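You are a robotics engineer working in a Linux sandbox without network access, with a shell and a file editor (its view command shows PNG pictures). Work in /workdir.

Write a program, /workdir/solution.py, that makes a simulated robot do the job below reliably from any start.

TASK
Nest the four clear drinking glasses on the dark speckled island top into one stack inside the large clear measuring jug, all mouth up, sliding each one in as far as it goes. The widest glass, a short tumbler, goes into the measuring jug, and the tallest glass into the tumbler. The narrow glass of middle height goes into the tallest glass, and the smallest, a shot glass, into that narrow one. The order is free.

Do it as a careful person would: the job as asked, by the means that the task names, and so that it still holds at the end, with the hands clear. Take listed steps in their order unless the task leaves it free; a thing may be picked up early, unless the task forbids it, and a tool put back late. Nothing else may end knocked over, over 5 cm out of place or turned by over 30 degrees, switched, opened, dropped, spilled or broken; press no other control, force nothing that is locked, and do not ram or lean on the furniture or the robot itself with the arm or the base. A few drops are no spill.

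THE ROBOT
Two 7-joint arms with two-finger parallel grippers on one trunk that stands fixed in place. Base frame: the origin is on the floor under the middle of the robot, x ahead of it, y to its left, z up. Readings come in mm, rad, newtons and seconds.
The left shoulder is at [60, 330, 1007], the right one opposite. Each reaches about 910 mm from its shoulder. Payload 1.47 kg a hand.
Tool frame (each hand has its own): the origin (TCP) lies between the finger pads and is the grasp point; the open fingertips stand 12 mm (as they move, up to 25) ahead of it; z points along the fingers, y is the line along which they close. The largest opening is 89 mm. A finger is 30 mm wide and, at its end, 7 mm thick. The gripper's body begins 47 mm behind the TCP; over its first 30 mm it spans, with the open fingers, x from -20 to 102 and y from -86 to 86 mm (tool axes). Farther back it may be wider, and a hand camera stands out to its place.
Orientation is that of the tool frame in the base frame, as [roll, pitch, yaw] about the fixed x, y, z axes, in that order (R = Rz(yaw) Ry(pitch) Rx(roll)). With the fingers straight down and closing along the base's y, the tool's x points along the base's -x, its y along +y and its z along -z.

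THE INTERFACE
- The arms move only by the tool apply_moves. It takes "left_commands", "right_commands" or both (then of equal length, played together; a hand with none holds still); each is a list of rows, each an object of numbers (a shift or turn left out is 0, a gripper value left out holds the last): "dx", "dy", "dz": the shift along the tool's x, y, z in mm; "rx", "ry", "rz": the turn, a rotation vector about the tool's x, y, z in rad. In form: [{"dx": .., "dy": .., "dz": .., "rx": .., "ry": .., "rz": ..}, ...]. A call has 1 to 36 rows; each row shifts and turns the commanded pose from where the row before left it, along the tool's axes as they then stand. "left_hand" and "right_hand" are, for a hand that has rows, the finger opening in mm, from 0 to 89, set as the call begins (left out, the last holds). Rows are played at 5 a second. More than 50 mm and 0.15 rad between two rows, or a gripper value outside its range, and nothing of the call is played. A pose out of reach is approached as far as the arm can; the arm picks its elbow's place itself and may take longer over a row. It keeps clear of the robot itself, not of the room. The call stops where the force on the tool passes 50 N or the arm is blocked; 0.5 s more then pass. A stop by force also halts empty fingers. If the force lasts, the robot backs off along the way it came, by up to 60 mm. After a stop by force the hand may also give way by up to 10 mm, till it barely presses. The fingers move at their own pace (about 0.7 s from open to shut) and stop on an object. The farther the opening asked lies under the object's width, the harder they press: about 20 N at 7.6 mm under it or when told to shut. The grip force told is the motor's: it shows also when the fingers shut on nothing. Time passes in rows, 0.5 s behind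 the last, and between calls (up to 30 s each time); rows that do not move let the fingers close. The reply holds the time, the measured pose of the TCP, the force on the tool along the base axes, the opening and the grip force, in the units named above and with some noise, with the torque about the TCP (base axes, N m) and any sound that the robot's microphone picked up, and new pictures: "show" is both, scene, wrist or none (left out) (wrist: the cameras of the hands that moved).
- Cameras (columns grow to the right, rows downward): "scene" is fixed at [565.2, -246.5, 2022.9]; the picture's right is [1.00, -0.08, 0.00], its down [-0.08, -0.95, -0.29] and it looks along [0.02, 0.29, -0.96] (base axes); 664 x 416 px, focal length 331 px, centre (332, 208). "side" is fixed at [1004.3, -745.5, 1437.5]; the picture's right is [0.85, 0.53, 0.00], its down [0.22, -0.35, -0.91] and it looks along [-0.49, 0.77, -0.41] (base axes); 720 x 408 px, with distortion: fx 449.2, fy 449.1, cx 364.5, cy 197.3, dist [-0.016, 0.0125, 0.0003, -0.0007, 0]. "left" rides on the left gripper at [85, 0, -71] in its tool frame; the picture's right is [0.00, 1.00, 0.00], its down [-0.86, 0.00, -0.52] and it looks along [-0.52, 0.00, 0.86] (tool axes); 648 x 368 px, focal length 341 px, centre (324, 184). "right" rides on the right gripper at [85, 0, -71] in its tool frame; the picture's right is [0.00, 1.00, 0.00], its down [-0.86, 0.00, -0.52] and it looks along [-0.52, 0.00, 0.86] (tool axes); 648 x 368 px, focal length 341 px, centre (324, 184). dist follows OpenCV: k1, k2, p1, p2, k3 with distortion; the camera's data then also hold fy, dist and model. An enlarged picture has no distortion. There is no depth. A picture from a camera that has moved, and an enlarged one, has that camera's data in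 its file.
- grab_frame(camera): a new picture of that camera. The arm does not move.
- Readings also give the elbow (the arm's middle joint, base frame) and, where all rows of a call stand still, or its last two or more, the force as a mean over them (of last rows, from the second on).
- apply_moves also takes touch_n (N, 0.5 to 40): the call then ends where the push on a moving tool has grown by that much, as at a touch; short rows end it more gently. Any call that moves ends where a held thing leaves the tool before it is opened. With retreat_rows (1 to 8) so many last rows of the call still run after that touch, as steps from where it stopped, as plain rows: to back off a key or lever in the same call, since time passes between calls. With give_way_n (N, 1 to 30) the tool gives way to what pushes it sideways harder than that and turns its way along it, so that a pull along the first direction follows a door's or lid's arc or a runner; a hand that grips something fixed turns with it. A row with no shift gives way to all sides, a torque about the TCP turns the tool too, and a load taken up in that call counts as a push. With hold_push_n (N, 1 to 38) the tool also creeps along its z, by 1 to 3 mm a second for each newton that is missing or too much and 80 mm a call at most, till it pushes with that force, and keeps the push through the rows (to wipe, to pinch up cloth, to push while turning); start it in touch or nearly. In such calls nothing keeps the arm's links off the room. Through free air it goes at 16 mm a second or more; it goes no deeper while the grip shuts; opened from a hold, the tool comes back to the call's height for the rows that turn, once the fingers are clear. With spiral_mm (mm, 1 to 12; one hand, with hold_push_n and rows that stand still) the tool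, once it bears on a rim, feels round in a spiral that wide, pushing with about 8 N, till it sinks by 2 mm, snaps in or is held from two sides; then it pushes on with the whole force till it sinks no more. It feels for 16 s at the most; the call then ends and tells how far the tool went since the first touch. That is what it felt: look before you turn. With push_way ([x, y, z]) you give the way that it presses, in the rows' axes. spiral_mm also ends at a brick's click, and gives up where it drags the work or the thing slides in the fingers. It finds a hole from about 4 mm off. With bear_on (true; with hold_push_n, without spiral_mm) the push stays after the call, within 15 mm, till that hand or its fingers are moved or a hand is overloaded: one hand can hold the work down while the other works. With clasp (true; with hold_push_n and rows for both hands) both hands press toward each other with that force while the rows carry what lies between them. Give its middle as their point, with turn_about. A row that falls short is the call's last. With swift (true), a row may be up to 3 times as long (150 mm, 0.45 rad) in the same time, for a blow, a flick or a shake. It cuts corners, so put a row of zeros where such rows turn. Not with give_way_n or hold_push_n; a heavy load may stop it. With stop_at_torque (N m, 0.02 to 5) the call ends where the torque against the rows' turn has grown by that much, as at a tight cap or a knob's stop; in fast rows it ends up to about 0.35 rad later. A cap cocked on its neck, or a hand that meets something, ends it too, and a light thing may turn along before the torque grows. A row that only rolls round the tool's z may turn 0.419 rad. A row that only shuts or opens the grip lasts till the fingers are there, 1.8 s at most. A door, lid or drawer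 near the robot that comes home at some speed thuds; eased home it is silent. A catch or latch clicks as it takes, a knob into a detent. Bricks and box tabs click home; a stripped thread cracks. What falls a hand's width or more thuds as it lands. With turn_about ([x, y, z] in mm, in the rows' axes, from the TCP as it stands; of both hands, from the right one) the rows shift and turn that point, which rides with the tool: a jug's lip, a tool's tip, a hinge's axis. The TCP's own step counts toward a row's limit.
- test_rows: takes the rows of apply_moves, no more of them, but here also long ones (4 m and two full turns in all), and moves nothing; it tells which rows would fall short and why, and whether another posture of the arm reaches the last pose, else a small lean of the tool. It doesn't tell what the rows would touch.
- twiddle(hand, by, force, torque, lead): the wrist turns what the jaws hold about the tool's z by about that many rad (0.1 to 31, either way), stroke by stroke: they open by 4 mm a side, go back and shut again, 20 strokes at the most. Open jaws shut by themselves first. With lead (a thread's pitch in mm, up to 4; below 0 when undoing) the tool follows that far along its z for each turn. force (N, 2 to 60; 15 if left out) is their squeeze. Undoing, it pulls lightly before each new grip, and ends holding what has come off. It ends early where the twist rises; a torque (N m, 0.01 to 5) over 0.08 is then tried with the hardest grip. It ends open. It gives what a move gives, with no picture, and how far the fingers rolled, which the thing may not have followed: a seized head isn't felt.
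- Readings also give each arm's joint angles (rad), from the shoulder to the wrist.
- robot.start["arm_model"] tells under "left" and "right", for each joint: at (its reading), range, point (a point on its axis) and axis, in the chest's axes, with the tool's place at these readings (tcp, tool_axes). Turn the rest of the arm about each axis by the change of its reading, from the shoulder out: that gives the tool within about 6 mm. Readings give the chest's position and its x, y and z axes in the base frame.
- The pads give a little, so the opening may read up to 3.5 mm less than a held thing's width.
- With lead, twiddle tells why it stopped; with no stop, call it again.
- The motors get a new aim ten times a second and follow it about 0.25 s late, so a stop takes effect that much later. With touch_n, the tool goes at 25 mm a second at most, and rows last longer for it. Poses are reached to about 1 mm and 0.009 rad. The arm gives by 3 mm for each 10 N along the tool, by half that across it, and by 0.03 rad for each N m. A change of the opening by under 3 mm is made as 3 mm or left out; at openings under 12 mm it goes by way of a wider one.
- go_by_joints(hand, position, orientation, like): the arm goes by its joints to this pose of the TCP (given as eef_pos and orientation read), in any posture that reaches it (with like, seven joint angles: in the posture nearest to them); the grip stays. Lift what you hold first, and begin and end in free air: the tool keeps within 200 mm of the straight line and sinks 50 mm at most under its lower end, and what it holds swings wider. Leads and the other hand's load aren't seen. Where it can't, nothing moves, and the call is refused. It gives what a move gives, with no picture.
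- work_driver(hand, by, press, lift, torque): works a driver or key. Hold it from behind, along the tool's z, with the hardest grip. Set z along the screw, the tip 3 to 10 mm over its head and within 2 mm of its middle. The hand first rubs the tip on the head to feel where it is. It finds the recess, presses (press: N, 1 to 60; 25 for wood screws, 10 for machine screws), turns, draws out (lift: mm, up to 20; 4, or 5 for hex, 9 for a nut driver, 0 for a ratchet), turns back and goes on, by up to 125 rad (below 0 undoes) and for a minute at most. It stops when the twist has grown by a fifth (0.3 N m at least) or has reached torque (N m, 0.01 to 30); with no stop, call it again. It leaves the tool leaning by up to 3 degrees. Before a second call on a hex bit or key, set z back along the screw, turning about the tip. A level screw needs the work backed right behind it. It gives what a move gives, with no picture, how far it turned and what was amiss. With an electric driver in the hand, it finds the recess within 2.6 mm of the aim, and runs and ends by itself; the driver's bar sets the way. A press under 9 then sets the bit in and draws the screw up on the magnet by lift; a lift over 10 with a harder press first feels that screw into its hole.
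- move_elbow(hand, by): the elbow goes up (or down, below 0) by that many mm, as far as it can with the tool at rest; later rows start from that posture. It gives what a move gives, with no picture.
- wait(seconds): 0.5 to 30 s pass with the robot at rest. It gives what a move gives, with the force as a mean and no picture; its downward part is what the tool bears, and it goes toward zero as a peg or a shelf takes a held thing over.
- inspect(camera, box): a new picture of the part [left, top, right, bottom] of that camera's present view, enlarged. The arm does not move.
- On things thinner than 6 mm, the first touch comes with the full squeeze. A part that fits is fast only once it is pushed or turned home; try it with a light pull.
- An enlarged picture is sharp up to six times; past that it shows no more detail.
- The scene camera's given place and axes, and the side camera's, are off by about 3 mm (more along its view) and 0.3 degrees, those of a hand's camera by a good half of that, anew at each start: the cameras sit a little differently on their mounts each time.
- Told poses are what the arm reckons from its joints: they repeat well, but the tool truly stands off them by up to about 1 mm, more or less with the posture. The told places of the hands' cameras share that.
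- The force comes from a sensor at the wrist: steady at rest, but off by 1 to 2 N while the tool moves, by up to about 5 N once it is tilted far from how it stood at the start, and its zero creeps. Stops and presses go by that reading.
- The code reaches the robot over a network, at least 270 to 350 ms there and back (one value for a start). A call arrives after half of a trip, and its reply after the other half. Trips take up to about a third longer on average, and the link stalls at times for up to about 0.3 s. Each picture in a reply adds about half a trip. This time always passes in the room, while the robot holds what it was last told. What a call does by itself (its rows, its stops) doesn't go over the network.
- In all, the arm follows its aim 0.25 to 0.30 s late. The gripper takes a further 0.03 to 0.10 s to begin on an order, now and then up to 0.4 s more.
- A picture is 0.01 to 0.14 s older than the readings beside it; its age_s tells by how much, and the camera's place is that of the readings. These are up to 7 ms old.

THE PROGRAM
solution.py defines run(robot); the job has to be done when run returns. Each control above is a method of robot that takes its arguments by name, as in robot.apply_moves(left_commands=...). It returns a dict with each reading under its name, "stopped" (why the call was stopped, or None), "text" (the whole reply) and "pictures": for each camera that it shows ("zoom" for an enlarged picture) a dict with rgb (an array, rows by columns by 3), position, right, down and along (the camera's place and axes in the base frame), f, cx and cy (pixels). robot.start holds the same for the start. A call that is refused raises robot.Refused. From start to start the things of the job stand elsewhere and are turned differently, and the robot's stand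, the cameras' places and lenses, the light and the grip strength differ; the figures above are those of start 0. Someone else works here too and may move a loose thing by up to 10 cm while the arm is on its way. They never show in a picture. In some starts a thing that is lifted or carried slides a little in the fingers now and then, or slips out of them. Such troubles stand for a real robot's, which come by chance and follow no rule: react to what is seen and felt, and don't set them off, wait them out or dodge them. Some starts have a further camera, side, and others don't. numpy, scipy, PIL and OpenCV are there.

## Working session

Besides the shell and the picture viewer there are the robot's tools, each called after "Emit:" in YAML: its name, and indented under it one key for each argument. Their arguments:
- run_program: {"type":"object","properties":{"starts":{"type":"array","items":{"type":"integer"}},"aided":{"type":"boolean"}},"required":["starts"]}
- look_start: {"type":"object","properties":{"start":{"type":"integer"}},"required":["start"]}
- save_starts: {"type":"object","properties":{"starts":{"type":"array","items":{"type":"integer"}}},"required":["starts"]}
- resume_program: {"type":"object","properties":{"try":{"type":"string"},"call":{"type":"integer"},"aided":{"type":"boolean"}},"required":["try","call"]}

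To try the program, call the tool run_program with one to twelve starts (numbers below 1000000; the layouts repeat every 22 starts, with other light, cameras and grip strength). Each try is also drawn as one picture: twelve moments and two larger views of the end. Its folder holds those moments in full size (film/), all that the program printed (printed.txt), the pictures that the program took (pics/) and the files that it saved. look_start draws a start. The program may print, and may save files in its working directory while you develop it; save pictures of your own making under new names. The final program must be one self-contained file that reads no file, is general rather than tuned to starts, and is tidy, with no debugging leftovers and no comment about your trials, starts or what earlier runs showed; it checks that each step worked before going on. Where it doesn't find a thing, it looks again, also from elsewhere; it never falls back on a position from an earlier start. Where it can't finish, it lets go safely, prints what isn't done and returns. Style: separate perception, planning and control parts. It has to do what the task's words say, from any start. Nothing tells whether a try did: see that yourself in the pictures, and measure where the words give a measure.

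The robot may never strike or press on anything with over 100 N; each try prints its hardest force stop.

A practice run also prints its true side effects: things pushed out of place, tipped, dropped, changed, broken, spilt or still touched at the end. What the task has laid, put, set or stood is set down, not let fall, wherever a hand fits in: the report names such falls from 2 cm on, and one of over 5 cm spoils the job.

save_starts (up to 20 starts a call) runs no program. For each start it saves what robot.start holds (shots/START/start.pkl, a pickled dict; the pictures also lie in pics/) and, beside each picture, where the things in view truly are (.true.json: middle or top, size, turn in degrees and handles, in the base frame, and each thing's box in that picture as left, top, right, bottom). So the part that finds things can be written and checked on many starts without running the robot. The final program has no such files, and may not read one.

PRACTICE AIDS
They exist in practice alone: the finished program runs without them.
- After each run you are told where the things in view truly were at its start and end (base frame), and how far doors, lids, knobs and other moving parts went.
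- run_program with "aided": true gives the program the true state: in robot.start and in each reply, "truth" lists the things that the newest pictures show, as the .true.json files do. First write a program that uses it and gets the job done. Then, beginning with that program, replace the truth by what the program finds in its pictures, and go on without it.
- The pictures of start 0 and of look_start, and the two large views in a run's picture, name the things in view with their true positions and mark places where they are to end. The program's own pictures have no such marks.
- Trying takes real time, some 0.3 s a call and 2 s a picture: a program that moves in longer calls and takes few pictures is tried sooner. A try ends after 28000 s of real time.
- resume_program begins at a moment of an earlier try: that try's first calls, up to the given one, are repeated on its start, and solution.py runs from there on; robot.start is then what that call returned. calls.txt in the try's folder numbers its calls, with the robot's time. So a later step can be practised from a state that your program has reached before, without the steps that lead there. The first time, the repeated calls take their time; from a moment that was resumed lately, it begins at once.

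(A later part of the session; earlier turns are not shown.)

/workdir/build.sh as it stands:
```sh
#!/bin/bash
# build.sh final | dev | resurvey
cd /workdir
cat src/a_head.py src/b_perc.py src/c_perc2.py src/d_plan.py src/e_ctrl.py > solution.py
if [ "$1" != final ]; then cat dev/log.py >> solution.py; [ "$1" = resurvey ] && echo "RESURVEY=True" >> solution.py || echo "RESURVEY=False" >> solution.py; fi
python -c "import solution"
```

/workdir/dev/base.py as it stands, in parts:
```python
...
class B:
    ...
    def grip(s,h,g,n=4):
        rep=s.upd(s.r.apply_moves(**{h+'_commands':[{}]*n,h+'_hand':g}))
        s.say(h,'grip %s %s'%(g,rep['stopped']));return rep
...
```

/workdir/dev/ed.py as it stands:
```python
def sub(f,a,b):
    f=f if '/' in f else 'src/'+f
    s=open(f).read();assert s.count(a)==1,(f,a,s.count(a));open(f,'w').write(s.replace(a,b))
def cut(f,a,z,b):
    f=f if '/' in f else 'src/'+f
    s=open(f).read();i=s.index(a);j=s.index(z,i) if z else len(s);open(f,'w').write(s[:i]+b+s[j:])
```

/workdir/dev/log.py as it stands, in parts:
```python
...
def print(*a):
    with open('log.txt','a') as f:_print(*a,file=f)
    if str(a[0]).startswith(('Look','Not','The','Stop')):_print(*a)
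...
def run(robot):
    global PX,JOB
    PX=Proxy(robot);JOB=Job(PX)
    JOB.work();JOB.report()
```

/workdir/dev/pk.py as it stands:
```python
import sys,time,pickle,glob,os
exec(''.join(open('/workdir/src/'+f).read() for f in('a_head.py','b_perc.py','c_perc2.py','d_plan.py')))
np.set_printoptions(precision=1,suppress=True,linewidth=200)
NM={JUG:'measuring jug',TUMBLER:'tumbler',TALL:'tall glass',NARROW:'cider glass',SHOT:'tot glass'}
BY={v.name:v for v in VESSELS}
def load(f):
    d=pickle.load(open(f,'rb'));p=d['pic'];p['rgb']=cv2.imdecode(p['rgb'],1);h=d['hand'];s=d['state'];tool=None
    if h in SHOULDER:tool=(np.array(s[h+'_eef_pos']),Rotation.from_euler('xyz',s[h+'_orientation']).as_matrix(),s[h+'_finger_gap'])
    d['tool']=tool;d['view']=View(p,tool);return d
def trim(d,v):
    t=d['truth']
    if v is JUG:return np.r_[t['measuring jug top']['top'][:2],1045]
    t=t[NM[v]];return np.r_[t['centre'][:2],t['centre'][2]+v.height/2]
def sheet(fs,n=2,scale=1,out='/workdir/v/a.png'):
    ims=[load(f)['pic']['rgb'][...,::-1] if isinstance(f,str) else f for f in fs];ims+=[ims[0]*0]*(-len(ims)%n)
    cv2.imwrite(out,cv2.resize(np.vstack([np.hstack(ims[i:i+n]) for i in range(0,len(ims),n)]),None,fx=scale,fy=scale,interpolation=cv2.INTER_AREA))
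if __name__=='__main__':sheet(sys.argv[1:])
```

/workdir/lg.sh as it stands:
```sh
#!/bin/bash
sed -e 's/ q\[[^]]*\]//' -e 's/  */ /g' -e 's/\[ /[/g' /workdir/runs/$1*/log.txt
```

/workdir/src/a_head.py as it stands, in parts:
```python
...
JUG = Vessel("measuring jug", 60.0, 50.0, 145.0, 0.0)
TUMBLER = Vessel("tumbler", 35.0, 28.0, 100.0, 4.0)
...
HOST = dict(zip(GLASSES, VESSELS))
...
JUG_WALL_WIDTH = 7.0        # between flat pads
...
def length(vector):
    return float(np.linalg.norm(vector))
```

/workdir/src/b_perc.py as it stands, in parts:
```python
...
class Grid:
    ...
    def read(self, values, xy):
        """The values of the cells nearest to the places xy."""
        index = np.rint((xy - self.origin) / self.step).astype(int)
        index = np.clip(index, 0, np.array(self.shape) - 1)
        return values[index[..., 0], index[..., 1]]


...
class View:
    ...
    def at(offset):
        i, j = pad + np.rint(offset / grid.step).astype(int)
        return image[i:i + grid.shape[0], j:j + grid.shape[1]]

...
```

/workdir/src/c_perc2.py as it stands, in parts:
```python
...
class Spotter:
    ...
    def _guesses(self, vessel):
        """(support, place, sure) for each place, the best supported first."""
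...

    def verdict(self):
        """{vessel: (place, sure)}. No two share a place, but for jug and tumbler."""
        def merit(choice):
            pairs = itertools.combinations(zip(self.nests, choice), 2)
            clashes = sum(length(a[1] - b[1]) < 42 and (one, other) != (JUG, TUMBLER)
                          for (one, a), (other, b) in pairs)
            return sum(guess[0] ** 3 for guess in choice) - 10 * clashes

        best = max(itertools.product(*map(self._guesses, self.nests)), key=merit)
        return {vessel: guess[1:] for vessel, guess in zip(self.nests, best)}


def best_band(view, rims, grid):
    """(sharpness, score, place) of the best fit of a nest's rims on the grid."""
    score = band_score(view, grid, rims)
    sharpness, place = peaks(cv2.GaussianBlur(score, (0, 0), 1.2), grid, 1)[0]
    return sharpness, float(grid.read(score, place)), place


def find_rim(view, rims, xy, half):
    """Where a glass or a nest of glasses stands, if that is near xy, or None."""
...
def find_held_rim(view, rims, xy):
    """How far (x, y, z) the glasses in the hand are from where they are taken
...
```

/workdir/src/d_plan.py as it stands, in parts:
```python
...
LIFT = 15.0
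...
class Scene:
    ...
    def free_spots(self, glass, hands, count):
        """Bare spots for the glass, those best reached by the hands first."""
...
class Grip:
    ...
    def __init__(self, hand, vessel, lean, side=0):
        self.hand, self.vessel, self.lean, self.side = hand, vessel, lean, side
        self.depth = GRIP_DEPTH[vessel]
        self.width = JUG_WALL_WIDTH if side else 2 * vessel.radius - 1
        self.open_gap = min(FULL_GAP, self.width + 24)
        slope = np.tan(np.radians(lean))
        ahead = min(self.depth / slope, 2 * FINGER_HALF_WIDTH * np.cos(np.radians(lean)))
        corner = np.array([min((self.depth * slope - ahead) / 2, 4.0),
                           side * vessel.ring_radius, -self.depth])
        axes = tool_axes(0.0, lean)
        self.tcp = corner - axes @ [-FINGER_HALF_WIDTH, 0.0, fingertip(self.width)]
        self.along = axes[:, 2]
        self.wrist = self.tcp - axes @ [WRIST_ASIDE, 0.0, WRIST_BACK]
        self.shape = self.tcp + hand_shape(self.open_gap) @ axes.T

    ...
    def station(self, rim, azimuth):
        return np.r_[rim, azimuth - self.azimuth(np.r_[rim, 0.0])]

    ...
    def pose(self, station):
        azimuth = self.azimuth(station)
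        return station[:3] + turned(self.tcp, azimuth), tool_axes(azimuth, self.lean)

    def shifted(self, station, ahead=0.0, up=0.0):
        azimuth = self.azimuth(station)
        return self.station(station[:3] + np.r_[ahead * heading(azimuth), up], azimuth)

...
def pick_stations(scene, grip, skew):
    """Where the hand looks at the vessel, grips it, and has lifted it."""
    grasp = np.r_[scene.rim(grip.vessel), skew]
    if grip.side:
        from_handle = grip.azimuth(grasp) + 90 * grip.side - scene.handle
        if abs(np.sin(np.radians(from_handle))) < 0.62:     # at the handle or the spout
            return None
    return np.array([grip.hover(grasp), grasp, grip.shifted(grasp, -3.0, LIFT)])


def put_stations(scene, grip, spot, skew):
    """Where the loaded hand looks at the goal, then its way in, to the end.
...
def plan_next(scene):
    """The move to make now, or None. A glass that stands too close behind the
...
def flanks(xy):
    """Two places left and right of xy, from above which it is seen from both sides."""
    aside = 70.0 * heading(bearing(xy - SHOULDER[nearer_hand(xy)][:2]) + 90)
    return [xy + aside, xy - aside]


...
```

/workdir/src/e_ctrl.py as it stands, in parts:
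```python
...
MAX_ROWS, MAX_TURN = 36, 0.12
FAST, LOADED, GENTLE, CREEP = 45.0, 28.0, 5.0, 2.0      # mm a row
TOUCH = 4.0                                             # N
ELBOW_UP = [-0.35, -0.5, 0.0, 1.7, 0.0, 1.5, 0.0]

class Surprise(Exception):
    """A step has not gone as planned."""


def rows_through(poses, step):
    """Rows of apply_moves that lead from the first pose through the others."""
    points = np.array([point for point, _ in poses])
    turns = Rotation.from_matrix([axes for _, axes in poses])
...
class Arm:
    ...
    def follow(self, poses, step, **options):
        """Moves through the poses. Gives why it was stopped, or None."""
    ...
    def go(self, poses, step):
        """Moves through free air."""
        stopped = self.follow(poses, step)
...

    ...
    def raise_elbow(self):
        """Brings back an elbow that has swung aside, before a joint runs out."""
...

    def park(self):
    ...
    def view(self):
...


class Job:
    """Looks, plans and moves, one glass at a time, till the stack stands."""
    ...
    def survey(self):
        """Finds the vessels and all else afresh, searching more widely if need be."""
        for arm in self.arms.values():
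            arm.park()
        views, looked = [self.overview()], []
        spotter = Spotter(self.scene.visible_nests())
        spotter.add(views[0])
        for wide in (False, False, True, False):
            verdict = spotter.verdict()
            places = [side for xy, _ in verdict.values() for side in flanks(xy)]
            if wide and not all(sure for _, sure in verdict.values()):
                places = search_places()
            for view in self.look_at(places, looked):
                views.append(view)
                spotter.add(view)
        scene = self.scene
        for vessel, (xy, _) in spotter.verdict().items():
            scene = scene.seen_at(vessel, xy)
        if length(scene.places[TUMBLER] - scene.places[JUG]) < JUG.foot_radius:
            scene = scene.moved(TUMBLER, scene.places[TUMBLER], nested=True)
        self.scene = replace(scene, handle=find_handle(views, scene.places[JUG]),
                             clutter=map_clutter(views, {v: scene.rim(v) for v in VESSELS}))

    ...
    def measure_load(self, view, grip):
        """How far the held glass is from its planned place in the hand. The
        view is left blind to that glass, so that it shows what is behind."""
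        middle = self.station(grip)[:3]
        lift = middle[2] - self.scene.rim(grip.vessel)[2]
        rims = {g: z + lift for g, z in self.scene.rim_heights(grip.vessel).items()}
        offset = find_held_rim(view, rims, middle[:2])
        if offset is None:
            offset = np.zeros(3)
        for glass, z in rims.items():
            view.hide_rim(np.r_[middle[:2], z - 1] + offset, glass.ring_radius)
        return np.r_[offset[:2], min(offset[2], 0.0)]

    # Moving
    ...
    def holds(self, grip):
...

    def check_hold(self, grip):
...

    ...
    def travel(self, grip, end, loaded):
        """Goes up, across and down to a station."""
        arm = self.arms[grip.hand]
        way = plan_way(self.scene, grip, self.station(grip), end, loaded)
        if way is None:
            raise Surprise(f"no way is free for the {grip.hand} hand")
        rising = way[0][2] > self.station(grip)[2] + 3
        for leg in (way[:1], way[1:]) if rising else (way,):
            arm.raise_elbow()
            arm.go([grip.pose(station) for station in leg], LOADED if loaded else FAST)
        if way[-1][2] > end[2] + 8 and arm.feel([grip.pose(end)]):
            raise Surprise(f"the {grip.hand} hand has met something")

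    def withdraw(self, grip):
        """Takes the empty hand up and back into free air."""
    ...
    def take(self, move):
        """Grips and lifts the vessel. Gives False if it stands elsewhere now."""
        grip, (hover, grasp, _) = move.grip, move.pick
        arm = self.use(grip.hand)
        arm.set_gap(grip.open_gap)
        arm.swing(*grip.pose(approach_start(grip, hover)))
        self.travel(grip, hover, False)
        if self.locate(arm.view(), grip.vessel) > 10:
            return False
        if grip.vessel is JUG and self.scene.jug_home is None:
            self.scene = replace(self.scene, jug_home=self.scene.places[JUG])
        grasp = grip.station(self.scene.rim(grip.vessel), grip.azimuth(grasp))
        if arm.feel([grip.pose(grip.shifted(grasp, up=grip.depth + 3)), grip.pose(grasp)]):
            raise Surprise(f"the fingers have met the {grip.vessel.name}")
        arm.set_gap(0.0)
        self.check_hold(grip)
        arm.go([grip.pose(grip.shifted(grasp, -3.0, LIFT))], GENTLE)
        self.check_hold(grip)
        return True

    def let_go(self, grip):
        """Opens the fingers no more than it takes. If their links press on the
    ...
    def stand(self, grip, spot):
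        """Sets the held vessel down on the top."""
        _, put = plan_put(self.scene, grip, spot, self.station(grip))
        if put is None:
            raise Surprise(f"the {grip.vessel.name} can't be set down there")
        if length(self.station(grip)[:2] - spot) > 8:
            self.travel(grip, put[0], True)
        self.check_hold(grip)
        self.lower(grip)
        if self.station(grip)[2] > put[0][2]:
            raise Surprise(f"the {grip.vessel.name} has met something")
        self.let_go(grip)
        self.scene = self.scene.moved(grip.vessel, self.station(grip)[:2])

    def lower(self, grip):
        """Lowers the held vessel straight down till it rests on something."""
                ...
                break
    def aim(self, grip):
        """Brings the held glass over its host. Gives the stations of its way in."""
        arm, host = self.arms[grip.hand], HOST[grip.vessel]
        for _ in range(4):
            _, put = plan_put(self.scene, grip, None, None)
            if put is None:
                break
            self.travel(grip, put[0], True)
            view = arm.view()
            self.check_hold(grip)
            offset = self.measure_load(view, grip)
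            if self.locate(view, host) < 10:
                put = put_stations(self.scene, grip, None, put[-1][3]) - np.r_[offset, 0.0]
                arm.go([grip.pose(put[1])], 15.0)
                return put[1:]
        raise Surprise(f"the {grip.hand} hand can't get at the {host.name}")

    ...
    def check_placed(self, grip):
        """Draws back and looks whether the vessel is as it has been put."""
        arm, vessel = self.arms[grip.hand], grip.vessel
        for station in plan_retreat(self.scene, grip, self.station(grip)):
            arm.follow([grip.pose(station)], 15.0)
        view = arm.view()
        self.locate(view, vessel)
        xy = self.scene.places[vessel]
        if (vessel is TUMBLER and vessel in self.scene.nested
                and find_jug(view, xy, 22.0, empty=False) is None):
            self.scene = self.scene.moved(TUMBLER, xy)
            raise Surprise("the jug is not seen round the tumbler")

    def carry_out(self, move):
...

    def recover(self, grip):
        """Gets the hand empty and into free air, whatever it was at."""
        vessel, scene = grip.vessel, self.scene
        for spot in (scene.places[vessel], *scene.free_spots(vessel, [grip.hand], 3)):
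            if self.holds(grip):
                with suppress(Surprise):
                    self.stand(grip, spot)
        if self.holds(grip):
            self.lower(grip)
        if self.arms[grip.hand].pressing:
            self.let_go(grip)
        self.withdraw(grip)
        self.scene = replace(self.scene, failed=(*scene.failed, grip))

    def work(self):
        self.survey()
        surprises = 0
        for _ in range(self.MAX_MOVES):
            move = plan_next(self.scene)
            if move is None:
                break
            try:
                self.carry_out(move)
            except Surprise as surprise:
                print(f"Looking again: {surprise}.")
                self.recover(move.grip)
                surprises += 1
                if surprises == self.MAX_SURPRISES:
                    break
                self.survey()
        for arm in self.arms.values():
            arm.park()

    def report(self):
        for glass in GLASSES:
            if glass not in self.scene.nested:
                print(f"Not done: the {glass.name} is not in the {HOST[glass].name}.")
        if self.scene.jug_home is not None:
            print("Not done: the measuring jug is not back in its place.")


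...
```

```bash
cd /workdir && python - <<'E'
exec(open('dev/ed.py').read())
cut('c_perc2.py','    def verdict','def best_band','''    def verdict(self):
        """{vessel: (place, sure)} for the vessels that get a place of their own;
        only the tumbler may share the jug's."""
        def merit(choice):
            clash = any(length(a[1] - b[1]) < 42 and (one, other) != (JUG, TUMBLER)
                        for (one, a), (other, b) in itertools.combinations(choice, 2))
            return -1.0 if clash else sum(guess[0] ** 3 for _, guess in choice)

        options = [[*self._guesses(vessel), None] for vessel in self.nests]
        choices = ([(vessel, guess) for vessel, guess in zip(self.nests, guesses) if guess]
                   for guesses in itertools.product(*options))
        return {vessel: guess[1:] for vessel, guess in max(choices, key=merit)}

    def missing(self):
        """The vessels that have not been seen for sure."""
        verdict = self.verdict()
        return [v for v in self.nests if v not in verdict or not verdict[v][1]]


''')
sub('d_plan.py','''        self.width = JUG_WALL_WIDTH''','''        self.lift = LIFT if side else self.depth + 10   # clear of a glass left behind
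        self.width = JUG_WALL_WIDTH''')
sub('d_plan.py','grip.shifted(grasp, -3.0, LIFT)])','grip.shifted(grasp, -3.0, grip.lift)])')
sub('e_ctrl.py','''class Surprise(Exception):
    """A step has not gone as planned."""
''','''class Surprise(Exception):
    """A step has not gone as planned."""


class Stuck(Exception):
    """The job can't be finished."""
''')
sub('e_ctrl.py','FAST, LOADED, GENTLE, CREEP = 45.0, 28.0, 5.0, 2.0      # mm a row\nTOUCH = 4.0                                             # N','FAST, LOADED, STEADY, GENTLE, CREEP = 45.0, 28.0, 14.0, 5.0, 2.0    # mm a row\nTOUCH = 4.0                                                         # N')
sub('e_ctrl.py','''            verdict = spotter.verdict()
            places = [side for xy, _ in verdict.values() for side in flanks(xy)]
            if wide and not all(sure for _, sure in verdict.values()):
''','''            places = [side for xy, _ in spotter.verdict().values() for side in flanks(xy)]
            if wide and spotter.missing():
''')
sub('e_ctrl.py','''        scene = self.scene
        for vessel, (xy, _) in spotter''','''        for vessel in spotter.missing():
            raise Stuck(f"the {vessel.name} is nowhere seen standing")
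        scene = self.scene
        for vessel, (xy, _) in spotter''')
sub('e_ctrl.py','''        offset = find_held_rim(view, rims, middle[:2])
''','''        offset = find_held_rim(view, rims, middle[:2]) if rims else None
''')
sub('e_ctrl.py','''        return np.r_[offset[:2], min(offset[2], 0.0)]
''','''        return offset
''')
sub('e_ctrl.py','''                put = put_stations(self.scene, grip, None, put[-1][3]) - np.r_[offset, 0.0]
                arm.go([grip.pose(put[1])], 15.0)
''','''                put = put_stations(self.scene, grip, None, put[-1][3])
                put[:, :3] -= np.r_[offset[:2], min(offset[2], 0.0)]
                arm.go([grip.pose(put[1])], STEADY)
''')
sub('e_ctrl.py','arm.follow([grip.pose(station)], 15.0)','arm.follow([grip.pose(station)], STEADY)')
cut('e_ctrl.py','        rising = way[0][2]','        if way[-1][2] > end','''        legs = [(way, LOADED if loaded else FAST)]
        if way[0][2] > self.station(grip)[2] + 3:
            legs.insert(0, (way[:1], STEADY))
        for leg, step in legs:
            arm.raise_elbow()
            arm.go([grip.pose(station) for station in leg], step)
''')
sub('e_ctrl.py','''        arm.go([grip.pose(grip.shifted(grasp, -3.0, LIFT))], GENTLE)
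        self.check_hold(grip)
''','''        gap, before = arm.gap, self.measure_load(arm.view(), grip)
        arm.go([grip.pose(grip.shifted(grasp, -3.0, grip.lift))], GENTLE)
        after = self.measure_load(arm.view(), grip)
        self.check_hold(grip)
        if before[2] - after[2] > 7 or gap - arm.gap > 1.2:
            raise Surprise(f"the {grip.vessel.name} has slid in the fingers")
''')
sub('e_ctrl.py','''        if self.station(grip)[2] > put[0][2]:''','''        if self.station(grip)[2] > put[-1][2] + grip.depth:''')
cut('e_ctrl.py','    def recover',None,'''    def recover(self, grip):
        """Gets the hand empty and into free air, whatever it was at."""
        vessel, scene = grip.vessel, self.scene
        for spot in (scene.places[vessel], *scene.free_spots(vessel, [grip.hand], 3)):
            if vessel is not JUG and self.holds(grip):
                with suppress(Surprise):
                    self.stand(grip, spot)
        if self.holds(grip):
            self.lower(grip)
        if self.arms[grip.hand].pressing:
            self.let_go(grip)
        self.withdraw(grip)
        self.scene = replace(self.scene, failed=(*scene.failed, grip))

    def undone(self):
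        """What is left to do, in words."""
        left = [f"the {glass.name} is not in the {HOST[glass].name}"
                for glass in GLASSES if glass not in self.scene.nested]
        if self.scene.jug_home is not None:
            left.append(f"the {JUG.name} is not back in its place")
        return left

    def work(self):
        self.survey()
        for _ in range(self.MAX_MOVES):
            if not self.undone():
                return
            move = plan_next(self.scene)
            if move is None:
                raise Stuck("no safe move is left")
            try:
                self.carry_out(move)
            except Surprise as surprise:
                print(f"Looking again: {surprise}.")
                self.recover(move.grip)
                if len(self.scene.failed) == self.MAX_SURPRISES:
                    raise Stuck("too much has gone amiss") from surprise
                self.survey()

    def run(self):
        try:
            self.work()
        except (Stuck, Surprise) as reason:
            print(f"Stopping: {reason}.")
        for arm in self.arms.values():
            with suppress(Surprise):
                arm.park()
        for item in self.undone():
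            print(f"Not done: {item}.")


def run(robot):
    Job(robot).run()
''')
sub('dev/log.py','JOB.work();JOB.report()','JOB.run()')
E
./build.sh dev; for s in 0 4 8 14 3 6 10 11 13 15; do echo == $s; ./lg.sh 015_start$s | grep -E "MOVE|STOP touch|elbow|let_go/rise|seat/rise|let_go/set_gap" | sed -e 's/ t[ 0-9.]* / /' -e 's/F\[[^]]*\]//' -e 's/HELD.*tilt..//' -e 's/cpu.*//' | grep -E "MOVE|elbow|rise" | cut -c1-110; done
```

```text
== 0
MOVE left tumbler L61 s0 sk0,0 c85 $22 
MOVE right narrow glass L61 s0 sk0,0 c94 $17 
 69 seat/rise r [613.4 -319.7 1074.2] gap 53.7/20   [tall glass now [625 -320 979 0 0]]
 81 withdraw/raise_elbow r [581. -306.4 1156.2] gap 63.3/0 
MOVE right shot glass L61 s0 sk0,0 c35 $13 
102 seat/rise r [612.3 -321.1 1076.6] gap 47.7/20  
MOVE left tall glass L70 s0 sk0,0 c102 $16 
== 4
MOVE left narrow glass L31 s0 sk0,0 c96 $12 
 49 seat/rise l [508. -225.8 1076.7] gap 52.9/27   [tall glass now [513 -232 978 1 0]]
 56 seat/rise l [505.9 -227.6 1074.6] gap 52.5/27   [tall glass now [514 -231 976 2 0]]
MOVE right shot glass L13 s0 sk0,0 c50 $10 
MOVE right shot glass L19 s0 sk0,0 c61 $10 
MOVE right tumbler L55 s0 sk0,0 c85 $20 
MOVE right tall glass L67 s0 sk0,0 c116 $15 
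== 8
MOVE left narrow glass L13 s0 sk0,0 c86 $10 
MOVE left narrow glass L19 s0 sk0,0 c75 $11 
MOVE right shot glass L13 s0 sk0,0 c53 $10 
113 seat/rise r [541.3 -41.1 1077.5] gap 47.6/28  
MOVE left tumbler L61 s0 sk0,0 c26 $20 
MOVE right tall glass L67 s0 sk0,0 c116 $14 
== 14
MOVE right tumbler L10 s0 sk0,0 c51 $10 
MOVE right tall glass L10 s0 sk0,0 c83 $10 
MOVE right shot glass L34 s0 sk0,-16 c36 $12 
 90 seat/rise r [783.8 -122.4 1058.4] gap 46.8/27  
MOVE right narrow glass L28 s0 sk-26,0 c25 $13 
== 3
MOVE left tumbler L13 s0 sk0,0 c53 $10 
MOVE right tall glass L19 s0 sk0,0 c122 $10 
MOVE left narrow glass L19 s0 sk0,0 c51 $11 
MOVE right shot glass L19 s0 sk38,0 c26 $12 
112 seat/rise r [602.5 -5. 1100.1] gap 45.6/27  
== 6
MOVE left narrow glass L10 s0 sk38,0 c24 $12 
 45 seat/rise l [553.3 -2. 1074.5] gap 52.0/27  
MOVE left tumbler L22 s0 sk16,0 c15 $20 
MOVE left tall glass L31 s0 sk0,0 c35 $11 
 86 travel/raise_elbow l [552.5 0. 1055.7] gap 60.8/28  
 88 travel/raise_elbow l [551.5 0.1 1209.2] gap 60.8/28  
MOVE right shot glass L55 s0 sk8,0 c27 $16 
120 seat/rise r [743.5 105.8 1098.6] gap 47.6/27  
132 withdraw/raise_elbow r [596.3 -0. 1157.7] gap 56.8/0 
== 10
MOVE right tumbler L22 s0 sk0,0 c87 $12 
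MOVE right tall glass L31 s0 sk0,0 c43 $11 
MOVE left narrow glass L31 s0 sk0,0 c42 $12 
MOVE right shot glass L55 s0 sk8,0 c26 $14 
== 11
MOVE left tumbler L13 s0 sk0,0 c42 $10 
MOVE right tall glass L19 s0 sk0,0 c113 $10 
MOVE left narrow glass L22 s0 sk0,0 c83 $11 
MOVE right shot glass L31 s0 sk0,0 c29 $11 
== 13
MOVE left narrow glass L16 s0 sk0,0 c60 $10 
MOVE right shot glass L46 s0 sk0,0 c60 $12 
MOVE left tumbler L37 s0 sk0,0 c78 $14 
MOVE left tumbler L37 s0 sk0,0 c36 $14 
MOVE left tall glass L43 s0 sk0,0 c75 $12 
== 15
MOVE left narrow glass L55 s0 sk0,0 c95 $15 
MOVE right tumbler L52 s0 sk0,-7 c86 $18 
MOVE right tall glass L58 s0 sk0,0 c72 $13 
MOVE right shot glass L58 s0 sk0,0 c57 $13 
113 seat/rise r [851.3 -66.4 1097.6] gap 46.8/22  
125 withdraw/raise_elbow r [675.6 -113.1 1155.4] gap 56.8/0 
```

Emit:
run_program:
  starts: [7,12,8,16,17,18,19,20,21,5,9,4]
  aided: true

```text
start 7: the program ran to its end; ended at 415 s after 194 calls; force stops 0; side effects: none; picture: runs/016_start7/film.png
truly, at the start (base frame, mm): tumbler middle [526.0, 297.0, 950.0], turned 151.0 degrees; measuring jug top [753.0, 3.0, 904.0], turned -43.0 degrees; tall glass middle [512.0, -42.0, 970.0], turned 160.0 degrees; tumbler top [526.0, 297.0, 908.0], turned 151.0 degrees; cider glass middle [690.0, 478.0, 955.0], turned -96.0 degrees; tall glass top [512.0, -42.0, 908.0], turned 160.0 degrees; tot glass middle [947.0, -196.0, 938.0], turned 66.0 degrees; cider glass top [690.0, 478.0, 908.0], turned -96.0 degrees
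truly, at the end (base frame, mm): tumbler middle [758.0, 7.0, 954.0], turned 134.0 degrees; measuring jug top [756.0, 8.0, 904.0], turned -40.0 degrees; tall glass middle [757.0, 7.0, 989.0], turned 175.0 degrees; tumbler top [758.0, 7.0, 912.0], turned 134.0 degrees; cider glass middle [757.0, 7.0, 997.0], turned -119.0 degrees; tall glass top [757.0, 7.0, 927.0], turned 175.0 degrees; tot glass middle [757.0, 8.0, 1021.0], turned 99.0 degrees; cider glass top [757.0, 7.0, 950.0], turned -119.0 degrees
truly, parts that move: string drawer slides from 0 (shut) to 257 (open) mm: 0 at the start, 0 to 0 on the way, 0 at the end; baking spoon drawer slides from 0 (shut) to 257 (open) mm: 0 at the start, 0 to 0 on the way, 0 at the end; napkin drawer slides from 0 (shut) to 257 (open) mm: 0 at the start, 0 to 0 on the way, 0 at the end

start 12: the program ran to its end; ended at 279 s after 128 calls; force stops 0; side effects: none; picture: runs/016_start12/film.png
truly, at the start (base frame, mm): tumbler middle [535.0, -10.0, 950.0], turned 76.0 degrees; measuring jug top [770.0, 61.0, 904.0], turned 178.0 degrees; tall glass middle [524.0, -332.0, 970.0], turned -119.0 degrees; tumbler top [535.0, -10.0, 908.0], turned 76.0 degrees; cider glass middle [586.0, 487.0, 955.0], turned -180.0 degrees; tall glass top [524.0, -332.0, 908.0], turned -119.0 degrees; tot glass middle [855.0, -145.0, 938.0], turned -157.0 degrees; cider glass top [586.0, 487.0, 908.0], turned -180.0 degrees
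truly, at the end (base frame, mm): tumbler middle [775.0, 61.0, 954.0], turned 89.0 degrees; measuring jug top [771.0, 61.0, 904.0], turned 178.0 degrees; tall glass middle [775.0, 62.0, 989.0], turned -84.0 degrees; tumbler top [775.0, 61.0, 912.0], turned 89.0 degrees; cider glass middle [776.0, 62.0, 996.0], turned 137.0 degrees; tall glass top [775.0, 61.0, 927.0], turned -84.0 degrees; tot glass middle [776.0, 62.0, 1020.0], turned -151.0 degrees; cider glass top [775.0, 62.0, 949.0], turned 137.0 degrees
truly, parts that move: string drawer slides from 0 (shut) to 257 (open) mm: 0 at the start, 0 to 0 on the way, 0 at the end; napkin drawer slides from 0 (shut) to 257 (open) mm: 0 at the start, 0 to 0 on the way, 0 at the end

start 8: the program ran to its end; ended at 314 s after 149 calls; force stops 0; side effects: none; picture: runs/016_start8/film.png
truly, at the start (base frame, mm): tumbler middle [685.0, 92.0, 950.0], turned 150.0 degrees; measuring jug top [848.0, -14.0, 904.0], turned -117.0 degrees; tall glass middle [542.0, -40.0, 970.0], turned -84.0 degrees; tumbler top [685.0, 92.0, 908.0], turned 150.0 degrees; cider glass middle [598.0, 545.0, 955.0], turned 29.0 degrees; tall glass top [542.0, -40.0, 908.0], turned -84.0 degrees; tot glass middle [747.0, -184.0, 938.0], turned 174.0 degrees; cider glass top [598.0, 545.0, 908.0], turned 29.0 degrees
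truly, at the end (base frame, mm): tumbler middle [861.0, -17.0, 954.0], turned 146.0 degrees; measuring jug top [849.0, -15.0, 904.0], turned -117.0 degrees; tall glass middle [862.0, -17.0, 990.0], turned -89.0 degrees; tumbler top [861.0, -17.0, 912.0], turned 146.0 degrees; cider glass middle [862.0, -17.0, 998.0], turned -56.0 degrees; tall glass top [861.0, -17.0, 928.0], turned -89.0 degrees; tot glass middle [862.0, -17.0, 1021.0], turned -161.0 degrees; cider glass top [862.0, -17.0, 950.0], turned -56.0 degrees
truly, parts that move: napkin drawer slides from 0 (shut) to 257 (open) mm: 0 at the start, 0 to 0 on the way, 0 at the end

start 16: the program ran to its end; ended at 465 s after 216 calls; force stops 0; side effects: none; picture: runs/016_start16/film.png
truly, at the start (base frame, mm): tumbler middle [520.0, 180.0, 950.0], turned 125.0 degrees; measuring jug top [719.0, 38.0, 904.0], turned 63.0 degrees; tall glass middle [547.0, -301.0, 970.0], turned -100.0 degrees; tumbler top [520.0, 180.0, 908.0], turned 125.0 degrees; cider glass middle [634.0, 223.0, 955.0], turned -24.0 degrees; tall glass top [547.0, -301.0, 908.0], turned -100.0 degrees; tot glass middle [739.0, -119.0, 938.0], turned -5.0 degrees; cider glass top [634.0, 223.0, 908.0], turned -24.0 degrees
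truly, at the end (base frame, mm): tumbler middle [719.0, 35.0, 954.0], turned 120.0 degrees; measuring jug top [719.0, 38.0, 904.0], turned 62.0 degrees; tall glass middle [719.0, 36.0, 989.0], turned -71.0 degrees; tumbler top [719.0, 35.0, 912.0], turned 120.0 degrees; cider glass middle [719.0, 36.0, 993.0], turned -40.0 degrees; tall glass top [719.0, 35.0, 927.0], turned -71.0 degrees; tot glass middle [719.0, 36.0, 1017.0], turned -1.0 degrees; cider glass top [719.0, 35.0, 946.0], turned -40.0 degrees
truly, parts that move: string drawer slides from 0 (shut) to 257 (open) mm: 0 at the start, 0 to 0 on the way, 0 at the end; baking spoon drawer slides from 0 (shut) to 257 (open) mm: 0 at the start, 0 to 0 on the way, 0 at the end
Looking again: the shot glass is not where it should be.
Looking again: the narrow glass does not go in.

start 17: the program ran to its end; ended at 416 s after 195 calls; force stops 0; side effects: none; picture: runs/016_start17/film.png
truly, at the start (base frame, mm): tumbler middle [625.0, 102.0, 950.0], turned 177.0 degrees; measuring jug top [813.0, -89.0, 904.0], turned -60.0 degrees; tall glass middle [539.0, 4.0, 970.0], turned 7.0 degrees; tumbler top [625.0, 102.0, 908.0], turned 177.0 degrees; cider glass middle [540.0, 503.0, 955.0], turned 112.0 degrees; tall glass top [539.0, 4.0, 908.0], turned 7.0 degrees; tot glass middle [670.0, -200.0, 938.0], turned 180.0 degrees; cider glass top [540.0, 503.0, 908.0], turned 112.0 degrees
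truly, at the end (base frame, mm): tumbler middle [813.0, -87.0, 954.0], turned -177.0 degrees; measuring jug top [813.0, -89.0, 904.0], turned -59.0 degrees; tall glass middle [814.0, -87.0, 991.0], turned -13.0 degrees; cider glass middle [814.0, -87.0, 999.0], turned 53.0 degrees; tall glass top [813.0, -87.0, 929.0], turned -13.0 degrees; tot glass middle [814.0, -87.0, 1022.0], turned -161.0 degrees; cider glass top [813.0, -87.0, 952.0], turned 53.0 degrees
truly, parts that move: napkin drawer slides from 0 (shut) to 257 (open) mm: 0 at the start, 0 to 0 on the way, 0 at the end; string drawer slides from 0 (shut) to 257 (open) mm: 0 at the start, 0 to 0 on the way, 0 at the end; baking spoon drawer slides from 0 (shut) to 257 (open) mm: 0 at the start, 0 to 0 on the way, 0 at the end
Looking again: the tumbler is not where it should be.
Looking again: the tumbler is not where it should be.

start 18: the program ran to its end; ended at 291 s after 138 calls; force stops 0; side effects: none; picture: runs/016_start18/film.png
truly, at the start (base frame, mm): tumbler middle [602.0, 302.0, 950.0], turned -178.0 degrees; measuring jug top [772.0, 65.0, 904.0], turned -55.0 degrees; tall glass middle [514.0, -309.0, 970.0], turned 118.0 degrees; tumbler top [602.0, 302.0, 908.0], turned -178.0 degrees; cider glass middle [510.0, 566.0, 955.0], turned 28.0 degrees; tall glass top [514.0, -309.0, 908.0], turned 118.0 degrees; tot glass middle [845.0, -125.0, 938.0], turned 24.0 degrees; cider glass top [510.0, 566.0, 908.0], turned 28.0 degrees
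truly, at the end (base frame, mm): tumbler middle [772.0, 64.0, 954.0], turned 163.0 degrees; measuring jug top [772.0, 65.0, 904.0], turned -55.0 degrees; tall glass middle [771.0, 64.0, 989.0], turned 153.0 degrees; tumbler top [772.0, 64.0, 912.0], turned 163.0 degrees; cider glass middle [771.0, 64.0, 996.0], turned -21.0 degrees; tall glass top [771.0, 64.0, 927.0], turned 153.0 degrees; tot glass middle [770.0, 64.0, 1020.0], turned 52.0 degrees; cider glass top [771.0, 64.0, 949.0], turned -21.0 degrees

start 19: the program ran to its end; ended at 296 s after 134 calls; force stops 0; side effects: none; picture: runs/016_start19/film.png
truly, at the start (base frame, mm): tumbler middle [513.0, -7.0, 950.0], turned 115.0 degrees; measuring jug top [723.0, -45.0, 904.0], turned 15.0 degrees; tall glass middle [548.0, -329.0, 970.0], turned 133.0 degrees; tumbler top [513.0, -7.0, 908.0], turned 115.0 degrees; cider glass middle [606.0, 459.0, 955.0], turned -27.0 degrees; tall glass top [548.0, -329.0, 908.0], turned 133.0 degrees; tot glass middle [905.0, -129.0, 938.0], turned -113.0 degrees; cider glass top [606.0, 459.0, 908.0], turned -27.0 degrees
truly, at the end (base frame, mm): tumbler middle [715.0, -43.0, 954.0], turned 107.0 degrees; measuring jug top [723.0, -45.0, 904.0], turned 15.0 degrees; tall glass middle [715.0, -43.0, 989.0], turned 157.0 degrees; tumbler top [715.0, -43.0, 912.0], turned 107.0 degrees; cider glass middle [715.0, -43.0, 996.0], turned -62.0 degrees; tall glass top [715.0, -43.0, 927.0], turned 157.0 degrees; tot glass middle [715.0, -43.0, 1020.0], turned -132.0 degrees; cider glass top [715.0, -43.0, 949.0], turned -62.0 degrees
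truly, parts that move: string drawer slides from 0 (shut) to 257 (open) mm: 0 at the start, 0 to 0 on the way, 0 at the end; baking spoon drawer slides from 0 (shut) to 257 (open) mm: 0 at the start, 0 to 0 on the way, 0 at the end; napkin drawer slides from 0 (shut) to 257 (open) mm: 0 at the start, 0 to 0 on the way, 0 at the end

start 20: the program ran to its end; ended at 259 s after 124 calls; force stops 0; side effects: none; picture: runs/016_start20/film.png
truly, at the start (base frame, mm): tumbler middle [520.0, 93.0, 950.0], turned -102.0 degrees; measuring jug top [713.0, -131.0, 904.0], turned 26.0 degrees; tall glass middle [562.0, -38.0, 970.0], turned -120.0 degrees; tumbler top [520.0, 93.0, 908.0], turned -102.0 degrees; cider glass middle [603.0, 220.0, 955.0], turned 108.0 degrees; tall glass top [562.0, -38.0, 908.0], turned -120.0 degrees; tot glass middle [885.0, -187.0, 938.0], turned -157.0 degrees; cider glass top [603.0, 220.0, 908.0], turned 108.0 degrees
truly, at the end (base frame, mm): tumbler middle [713.0, -132.0, 954.0], turned -133.0 degrees; measuring jug top [713.0, -131.0, 904.0], turned 26.0 degrees; tall glass middle [713.0, -131.0, 989.0], turned -136.0 degrees; cider glass middle [713.0, -131.0, 997.0], turned 77.0 degrees; tall glass top [713.0, -132.0, 927.0], turned -136.0 degrees; tot glass middle [713.0, -131.0, 1020.0], turned -174.0 degrees

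start 21: the program ran to its end; ended at 267 s after 132 calls; force stops 0; side effects: none; picture: runs/016_start21/film.png
truly, at the start (base frame, mm): tumbler middle [523.0, -63.0, 950.0], turned 8.0 degrees; measuring jug top [745.0, -67.0, 904.0], turned -1.0 degrees; tall glass middle [644.0, -204.0, 970.0], turned 36.0 degrees; tumbler top [523.0, -63.0, 908.0], turned 8.0 degrees; cider glass middle [523.0, 389.0, 955.0], turned 31.0 degrees; tall glass top [644.0, -204.0, 908.0], turned 36.0 degrees; tot glass middle [902.0, -153.0, 938.0], turned -145.0 degrees; cider glass top [523.0, 389.0, 908.0], turned 31.0 degrees
truly, at the end (base frame, mm): tumbler middle [741.0, -69.0, 954.0], turned -9.0 degrees; measuring jug top [745.0, -68.0, 904.0], turned -1.0 degrees; tall glass middle [741.0, -69.0, 989.0], turned 47.0 degrees; tumbler top [741.0, -69.0, 912.0], turned -9.0 degrees; cider glass middle [741.0, -69.0, 996.0], turned 6.0 degrees; tall glass top [741.0, -69.0, 927.0], turned 47.0 degrees; tot glass middle [741.0, -69.0, 1020.0], turned -137.0 degrees; cider glass top [741.0, -69.0, 949.0], turned 6.0 degrees
truly, parts that move: string drawer slides from 0 (shut) to 257 (open) mm: 0 at the start, 0 to 0 on the way, 0 at the end; napkin drawer slides from 0 (shut) to 257 (open) mm: 0 at the start, 0 to 0 on the way, 0 at the end

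start 5: the program ran to its end; ended at 410 s after 188 calls; force stops 0; side effects: none; picture: runs/016_start5/film.png
truly, at the start (base frame, mm): tumbler middle [620.0, 53.0, 950.0], turned -70.0 degrees; measuring jug top [789.0, -196.0, 904.0], turned 95.0 degrees; tall glass middle [727.0, -327.0, 970.0], turned 130.0 degrees; tumbler top [620.0, 53.0, 908.0], turned -70.0 degrees; cider glass middle [647.0, 311.0, 955.0], turned 108.0 degrees; tall glass top [727.0, -327.0, 908.0], turned 130.0 degrees; tot glass middle [896.0, -100.0, 938.0], turned -173.0 degrees; cider glass top [647.0, 311.0, 908.0], turned 108.0 degrees
truly, at the end (base frame, mm): tumbler middle [781.0, -202.0, 954.0], turned -88.0 degrees; measuring jug top [781.0, -201.0, 904.0], turned 98.0 degrees; tall glass middle [782.0, -201.0, 989.0], turned 140.0 degrees; tumbler top [781.0, -202.0, 912.0], turned -88.0 degrees; cider glass middle [782.0, -201.0, 994.0], turned 73.0 degrees; tall glass top [781.0, -202.0, 927.0], turned 140.0 degrees; tot glass middle [782.0, -201.0, 1018.0], turned -145.0 degrees; cider glass top [781.0, -201.0, 947.0], turned 73.0 degrees
truly, parts that move: string drawer slides from 0 (shut) to 257 (open) mm: 0 at the start, 0 to 0 on the way, 0 at the end; baking spoon drawer slides from 0 (shut) to 257 (open) mm: 0 at the start, 0 to 0 on the way, 0 at the end; napkin drawer slides from 0 (shut) to 257 (open) mm: 0 at the start, 0 to 0 on the way, 0 at the end

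start 9: the program ran to its end; ended at 398 s after 192 calls; force stops 0; side effects: none; picture: runs/016_start9/film.png
truly, at the start (base frame, mm): tumbler middle [607.0, 164.0, 950.0], turned 170.0 degrees; measuring jug top [735.0, -171.0, 904.0], turned 0.0 degrees; tall glass middle [553.0, -386.0, 970.0], turned -59.0 degrees; tumbler top [607.0, 164.0, 908.0], turned 170.0 degrees; cider glass middle [538.0, 368.0, 955.0], turned -78.0 degrees; tall glass top [553.0, -386.0, 908.0], turned -59.0 degrees; tot glass middle [920.0, -196.0, 938.0], turned 122.0 degrees; cider glass top [538.0, 368.0, 908.0], turned -78.0 degrees
truly, at the end (base frame, mm): tumbler middle [728.0, -168.0, 954.0], turned 142.0 degrees; tall glass middle [727.0, -168.0, 990.0], turned -39.0 degrees; tumbler top [728.0, -168.0, 912.0], turned 142.0 degrees; cider glass middle [727.0, -168.0, 994.0], turned -115.0 degrees; tot glass middle [727.0, -168.0, 1018.0], turned 171.0 degrees; cider glass top [728.0, -168.0, 947.0], turned -115.0 degrees
truly, parts that move: baking spoon drawer slides from 0 (shut) to 257 (open) mm: 0 at the start, 0 to 0 on the way, 0 at the end; napkin drawer slides from 0 (shut) to 257 (open) mm: 0 at the start, 0 to 0 on the way, 0 at the end

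start 4: the program ran to its end; ended at 323 s after 163 calls; force stops 0; side effects: none; picture: runs/016_start4/film.png
truly, at the start (base frame, mm): tumbler middle [528.0, 75.0, 950.0], turned -174.0 degrees; measuring jug top [862.0, -37.0, 904.0], turned 137.0 degrees; tall glass middle [513.0, -231.0, 970.0], turned -46.0 degrees; tumbler top [528.0, 75.0, 908.0], turned -174.0 degrees; cider glass middle [503.0, 483.0, 955.0], turned 78.0 degrees; tall glass top [513.0, -231.0, 908.0], turned -46.0 degrees; tot glass middle [736.0, -173.0, 938.0], turned 72.0 degrees; cider glass top [503.0, 483.0, 908.0], turned 78.0 degrees
truly, at the end (base frame, mm): tumbler middle [877.0, -30.0, 954.0], turned 167.0 degrees; measuring jug top [862.0, -37.0, 904.0], turned 136.0 degrees; tall glass middle [877.0, -30.0, 990.0], turned -50.0 degrees; tumbler top [877.0, -30.0, 912.0], turned 167.0 degrees; cider glass middle [877.0, -30.0, 998.0], turned 20.0 degrees; tall glass top [877.0, -30.0, 928.0], turned -50.0 degrees; tot glass middle [877.0, -31.0, 1021.0], turned 53.0 degrees; cider glass top [877.0, -30.0, 950.0], turned 20.0 degrees
truly, parts that move: baking spoon drawer slides from 0 (shut) to 257 (open) mm: 0 at the start, 0 to 0 on the way, 0 at the end; string drawer slides from 0 (shut) to 257 (open) mm: 0 at the start, 0 to 0 on the way, 0 at the end
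Looking again: stopped in row 4 (right hand): the held thing left the tool; the commanded pose is now the measured one.
```

```bash
cd /workdir; ./lg.sh 016_start16 | cut -c1-200 | grep -m1 -B34 "does not go in" ; echo; ./lg.sh 016_start17 | cut -c1-200 | grep -B4 -A1 "Looking again"; ./lg.sh 016_start17 | grep -E "MOVE|survey [a-z ]+ [0-9]"; echo;  ./lg.sh 016_start4 | cut -c1-200 | grep -B4 -A3 "Looking again"
```

```text
 89 t206.9 travel/feel r [616.7 206.5 1066.4] gap 76.7/0 F[-1.4 1.9 0.9]
 90 t208.1 take/view r [616.7 206.4 1066.6] gap 76.7/0 F[-1.2 1.8 0.8]
 locate narrow glass moved 2.3 err [1.5 -0.9]
 91 t211.4 take/feel r [631.1 217.8 1017.5] gap 76.7/0 F[-1.7 1.9 1.2]
 92 t213.1 take/set_gap r [631.1 217.9 1018. ] gap 52.1/28 F[-2. 1.9 1.2] HELD [-0.7 1.7 0.7] tilt 0
 93 t214.2 take/view r [631.1 217.9 1018. ] gap 52.1/27 F[-2.1 1.9 1.1] HELD [-0.7 1.7 0.7] tilt 0
 held [0.6 -0.1 2. ]
 94 t216.5 take/go r [628.9 215.4 1046.3] gap 52.1/28 F[-1.3 1.9 -1.7] HELD [-0.2 1.9 0.4] tilt 0
 95 t217.7 take/view r [628.9 215.4 1046.3] gap 52.1/28 F[-1.3 1.6 -1.7] HELD [-0.2 1.9 0.4] tilt 0
 held [-0.1 -0.8 0. ]
 96 t220.1 travel/go r [628.6 214.9 1112.4] gap 52.1/28 F[-1.2 1.7 -1.9] HELD [-0.3 1.3 0.3] tilt 0
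 97 t225.2 travel/go r [485.2 -305.3 1185.3] gap 51.2/26 F[-2.1 1.6 -2.6] HELD [0.5 -0.1 -5.6] tilt 5
 98 t226.7 travel/feel r [483.5 -304.7 1175.3] gap 51.2/26 F[-2.4 1.3 -2.4] HELD [1.2 -0.7 -5.6] tilt 5
 99 t227.9 aim/view r [483.6 -304.7 1175.4] gap 51.2/27 F[-2.4 1.3 -2.4] HELD [1.1 -0.7 -5.7] tilt 5
 held [-3.6 -0.8 -6. ]
 locate tall glass moved 1.5 err [-0.9 -0.2]
100 t230.1 aim/go r [543.9 -300.3 1174.9] gap 51.2/26 F[-2.1 1.7 -2.8] HELD [0.8 -0.2 -6.2] tilt 5
101 t231.9 nest/feel r [542.9 -300.9 1164. ] gap 51.2/26 F[-2.5 1.5 -1.4] HELD [1.8 0.4 -6.3] tilt 6 STOP touch
102 t233.2 travel/go r [543.6 -300.9 1186.6] gap 51.2/26 F[-1.8 1.7 -2.6] HELD [0.1 -0.5 -5.9] tilt 4
103 t234.8 travel/go r [484.9 -304.3 1186.2] gap 51.2/26 F[-2.5 1.5 -2.9] HELD [0.8 -0.1 -5.5] tilt 5
104 t236.3 travel/feel r [485.6 -304.7 1174.2] gap 51.2/26 F[-2.5 1.6 -2.8] HELD [1.1 0.3 -5.5] tilt 5
105 t237.3 aim/view r [485.6 -304.7 1174.4] gap 51.2/26 F[-2.5 1.7 -2.7] HELD [1.1 0.3 -5.7] tilt 5
 held [-3.6 -0.1 -6. ]
 locate tall glass moved 0.1 err [-0.8 -0.1]
106 t239.5 aim/go r [543.8 -301.4 1175.2] gap 51.2/27 F[-2.5 1.6 -2.5] HELD [1. 0.9 -5.5] tilt 5
107 t241.4 nest/feel r [543.1 -300.7 1163.8] gap 51.2/26 F[-2.5 0.9 -0.8] HELD [1.6 0.2 -6.1] tilt 5 STOP touch
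108 t242.8 travel/go r [543. -301.6 1186.2] gap 51.2/26 F[-2.1 1.1 -2.6] HELD [0.7 0.1 -5.5] tilt 5
109 t244.4 travel/go r [485.1 -304.6 1186. ] gap 51.2/26 F[-2.3 1.5 -2.7] HELD [0.6 0.2 -5.3] tilt 5
110 t246.0 travel/feel r [485.4 -304.5 1174.9] gap 51.2/26 F[-1.9 1.8 -2.4] HELD [1.3 -0.9 -6.2] tilt 5
111 t247.1 aim/view r [485.5 -304.5 1175.1] gap 51.2/26 F[-2.1 1.8 -2.3] HELD [1.2 -0.9 -5.4] tilt 5
 held [-3.6 -0.1 -6. ]
 locate tall glass moved 0.6 err [-1.4 0. ]
112 t249.3 aim/go r [542.4 -300.7 1174.7] gap 51.2/26 F[-1.9 1.6 -2.6] HELD [0.3 0.3 -11. ] tilt 8
113 t250.9 nest/feel r [542.5 -301.3 1168.8] gap 51.2/26 F[-2.6 1. -1.3] HELD [0.3 0.9 -11.1] tilt 7 STOP touch
Looking again: the narrow glass does not go in.

117 t245.6 travel/go r [534.9 -1.2 1209.3] gap 60.0/24 F[0. 0.3 -5.6] HELD [1.1 1.4 -1.2] tilt 1
118 t248.3 travel/go r [759.2 -104.9 1210.6] gap 60.0/25 F[-0.1 0.4 -4.7] HELD [1.8 0.6 -0.5] tilt 0
119 t249.4 aim/view r [759.1 -105.7 1209.9] gap 60.0/24 F[-0.2 0.3 -5.5] HELD [1.8 0.4 -0.8] tilt 0
 held [1.3 -0.1 -2. ]
Looking again: the tumbler is not where it should be.
120 t252.5 travel/go r [537.2 2.2 1209. ] gap 60.0/25 F[-0.3 0.5 -5.6] HELD [1.5 0.7 -0.9] tilt 1
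--
150 t316.9 travel/go r [534.1 -1.9 1208.4] gap 60.0/26 F[0.2 0.4 -5.9] HELD [1.8 0.1 0.1] tilt 0
151 t319.7 travel/go r [758.4 -103.9 1209.3] gap 60.0/26 F[-0.3 0.6 -5.5] HELD [1. 0.7 0.2] tilt 0
152 t320.9 aim/view r [759. -104.6 1208.7] gap 60.0/26 F[0. 0.4 -5.4] HELD [1.3 0.3 -0.2] tilt 0
 held [0.6 -0.8 0. ]
Looking again: the tumbler is not where it should be.
153 t323.8 travel/go r [537.4 1.9 1208.2] gap 60.0/26 F[0.5 -0.1 -6. ] HELD [1.1 -0.3 0.3] tilt 0
 survey measuring jug 0 [812.1 -88.4] True [1.16, 0.62, 0.57] err [-0.9 0.6]
 survey tumbler 1 [624.3 101.7] True [1.14, 0.67, 0.58] err [-0.7 -0.3]
 survey tall glass 1 [538.6 3.7] True [1.2, 0.67, 0.49] err [-0.4 -0.3]
 survey narrow glass 1 [539.6 503. ] True [1.06, 0.66, 0.6] err [-0.4 0. ]
 survey shot glass 1 [670.5 -200.6] True [1.26, 0.61, 0.54] err [0.5 -0.6]
MOVE left narrow glass L10 s0 sk0,0 c83 $10 cpu 11
MOVE right shot glass L10 s0 sk0,0 c35 $10 cpu 13
MOVE right tumbler L37 s0 sk-26,0 c13 $23 cpu 14
MOVE right tall glass L46 s0 sk0,0 c120 $12 cpu 15
 survey tumbler 1 [814.3 -87.6] True [0.86, 0.51, 0.4] err [1.3 0.4]
 survey tall glass 3 [539.6 4.3] True [1.16, 0.55, 0.4] err [0.6 0.3]
MOVE right tall glass L52 s0 sk0,0 c120 $12 cpu 17
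 survey tumbler 1 [813.5 -87. ] True [0.86, 0.52, 0.42] err [0.5 1. ]
 survey tall glass 3 [541.3 4.8] True [1.15, 0.39, 0.38] err [0.3 -0.2]
MOVE right tall glass L58 s0 sk0,0 c119 $13 cpu 20

122 t239.8 take/go r [503.5 -237. 1071.7] gap 59.9/28 F[-0.1 -0.2 -5.1] HELD [-2. 0.6 0.2] tilt 1
123 t240.8 take/view r [503.8 -236.9 1071.6] gap 59.9/28 F[0.1 -0.3 -5.2] HELD [-2.3 0.6 0.3] tilt 1
 held [0.6 -1.5 0. ]
124 t242.4 travel/go r [503.9 -236.7 1119.5] gap 13.7/3 F[-0.2 -0.2 0.2] [tall glass now [511 -235 971 2 0]] [narrow glass now [511 -235 979 3 -2]] [shot glass now [511 -236 1003 3 -2]] STOP stopped i
Looking again: stopped in row 4 (right hand): the held thing left the tool; the commanded pose is now the measured one.
125 t243.7 recover/withdraw r [503.6 -236.4 1147.8] gap 0.0/22 F[-0.2 -0.1 -0.1] HELD [-0.7 1.6 -109.9] tilt 0 [tall glass now [511 -232 970 0 0]] [narrow glass now [511 -232 978 0 -2]] [shot glass no
126 t244.7 recover/withdraw r [503.7 -236.4 1148. ] gap 0.0/23 F[0. -0.1 0.1] HELD [-0.8 1.6 -110.1] tilt 0
127 t247.6 survey/park r [319.9 -548.7 1260.6] gap 0.0/23 F[0.2 0.1 0. ]
```

```bash
cd /workdir && ls runs/016_start17/*aim*; python dev/pk.py runs/016_start17/p{119,152}_aim.pkl $(ls runs/016_start17/*aim* | tail -1) runs/016_start16/p099_aim.pkl
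```

```text
runs/016_start17/p040_aim.pkl
runs/016_start17/p068_aim.pkl
runs/016_start17/p096_aim.pkl
runs/016_start17/p119_aim.pkl
runs/016_start17/p152_aim.pkl
runs/016_start17/p185_aim.pkl
```

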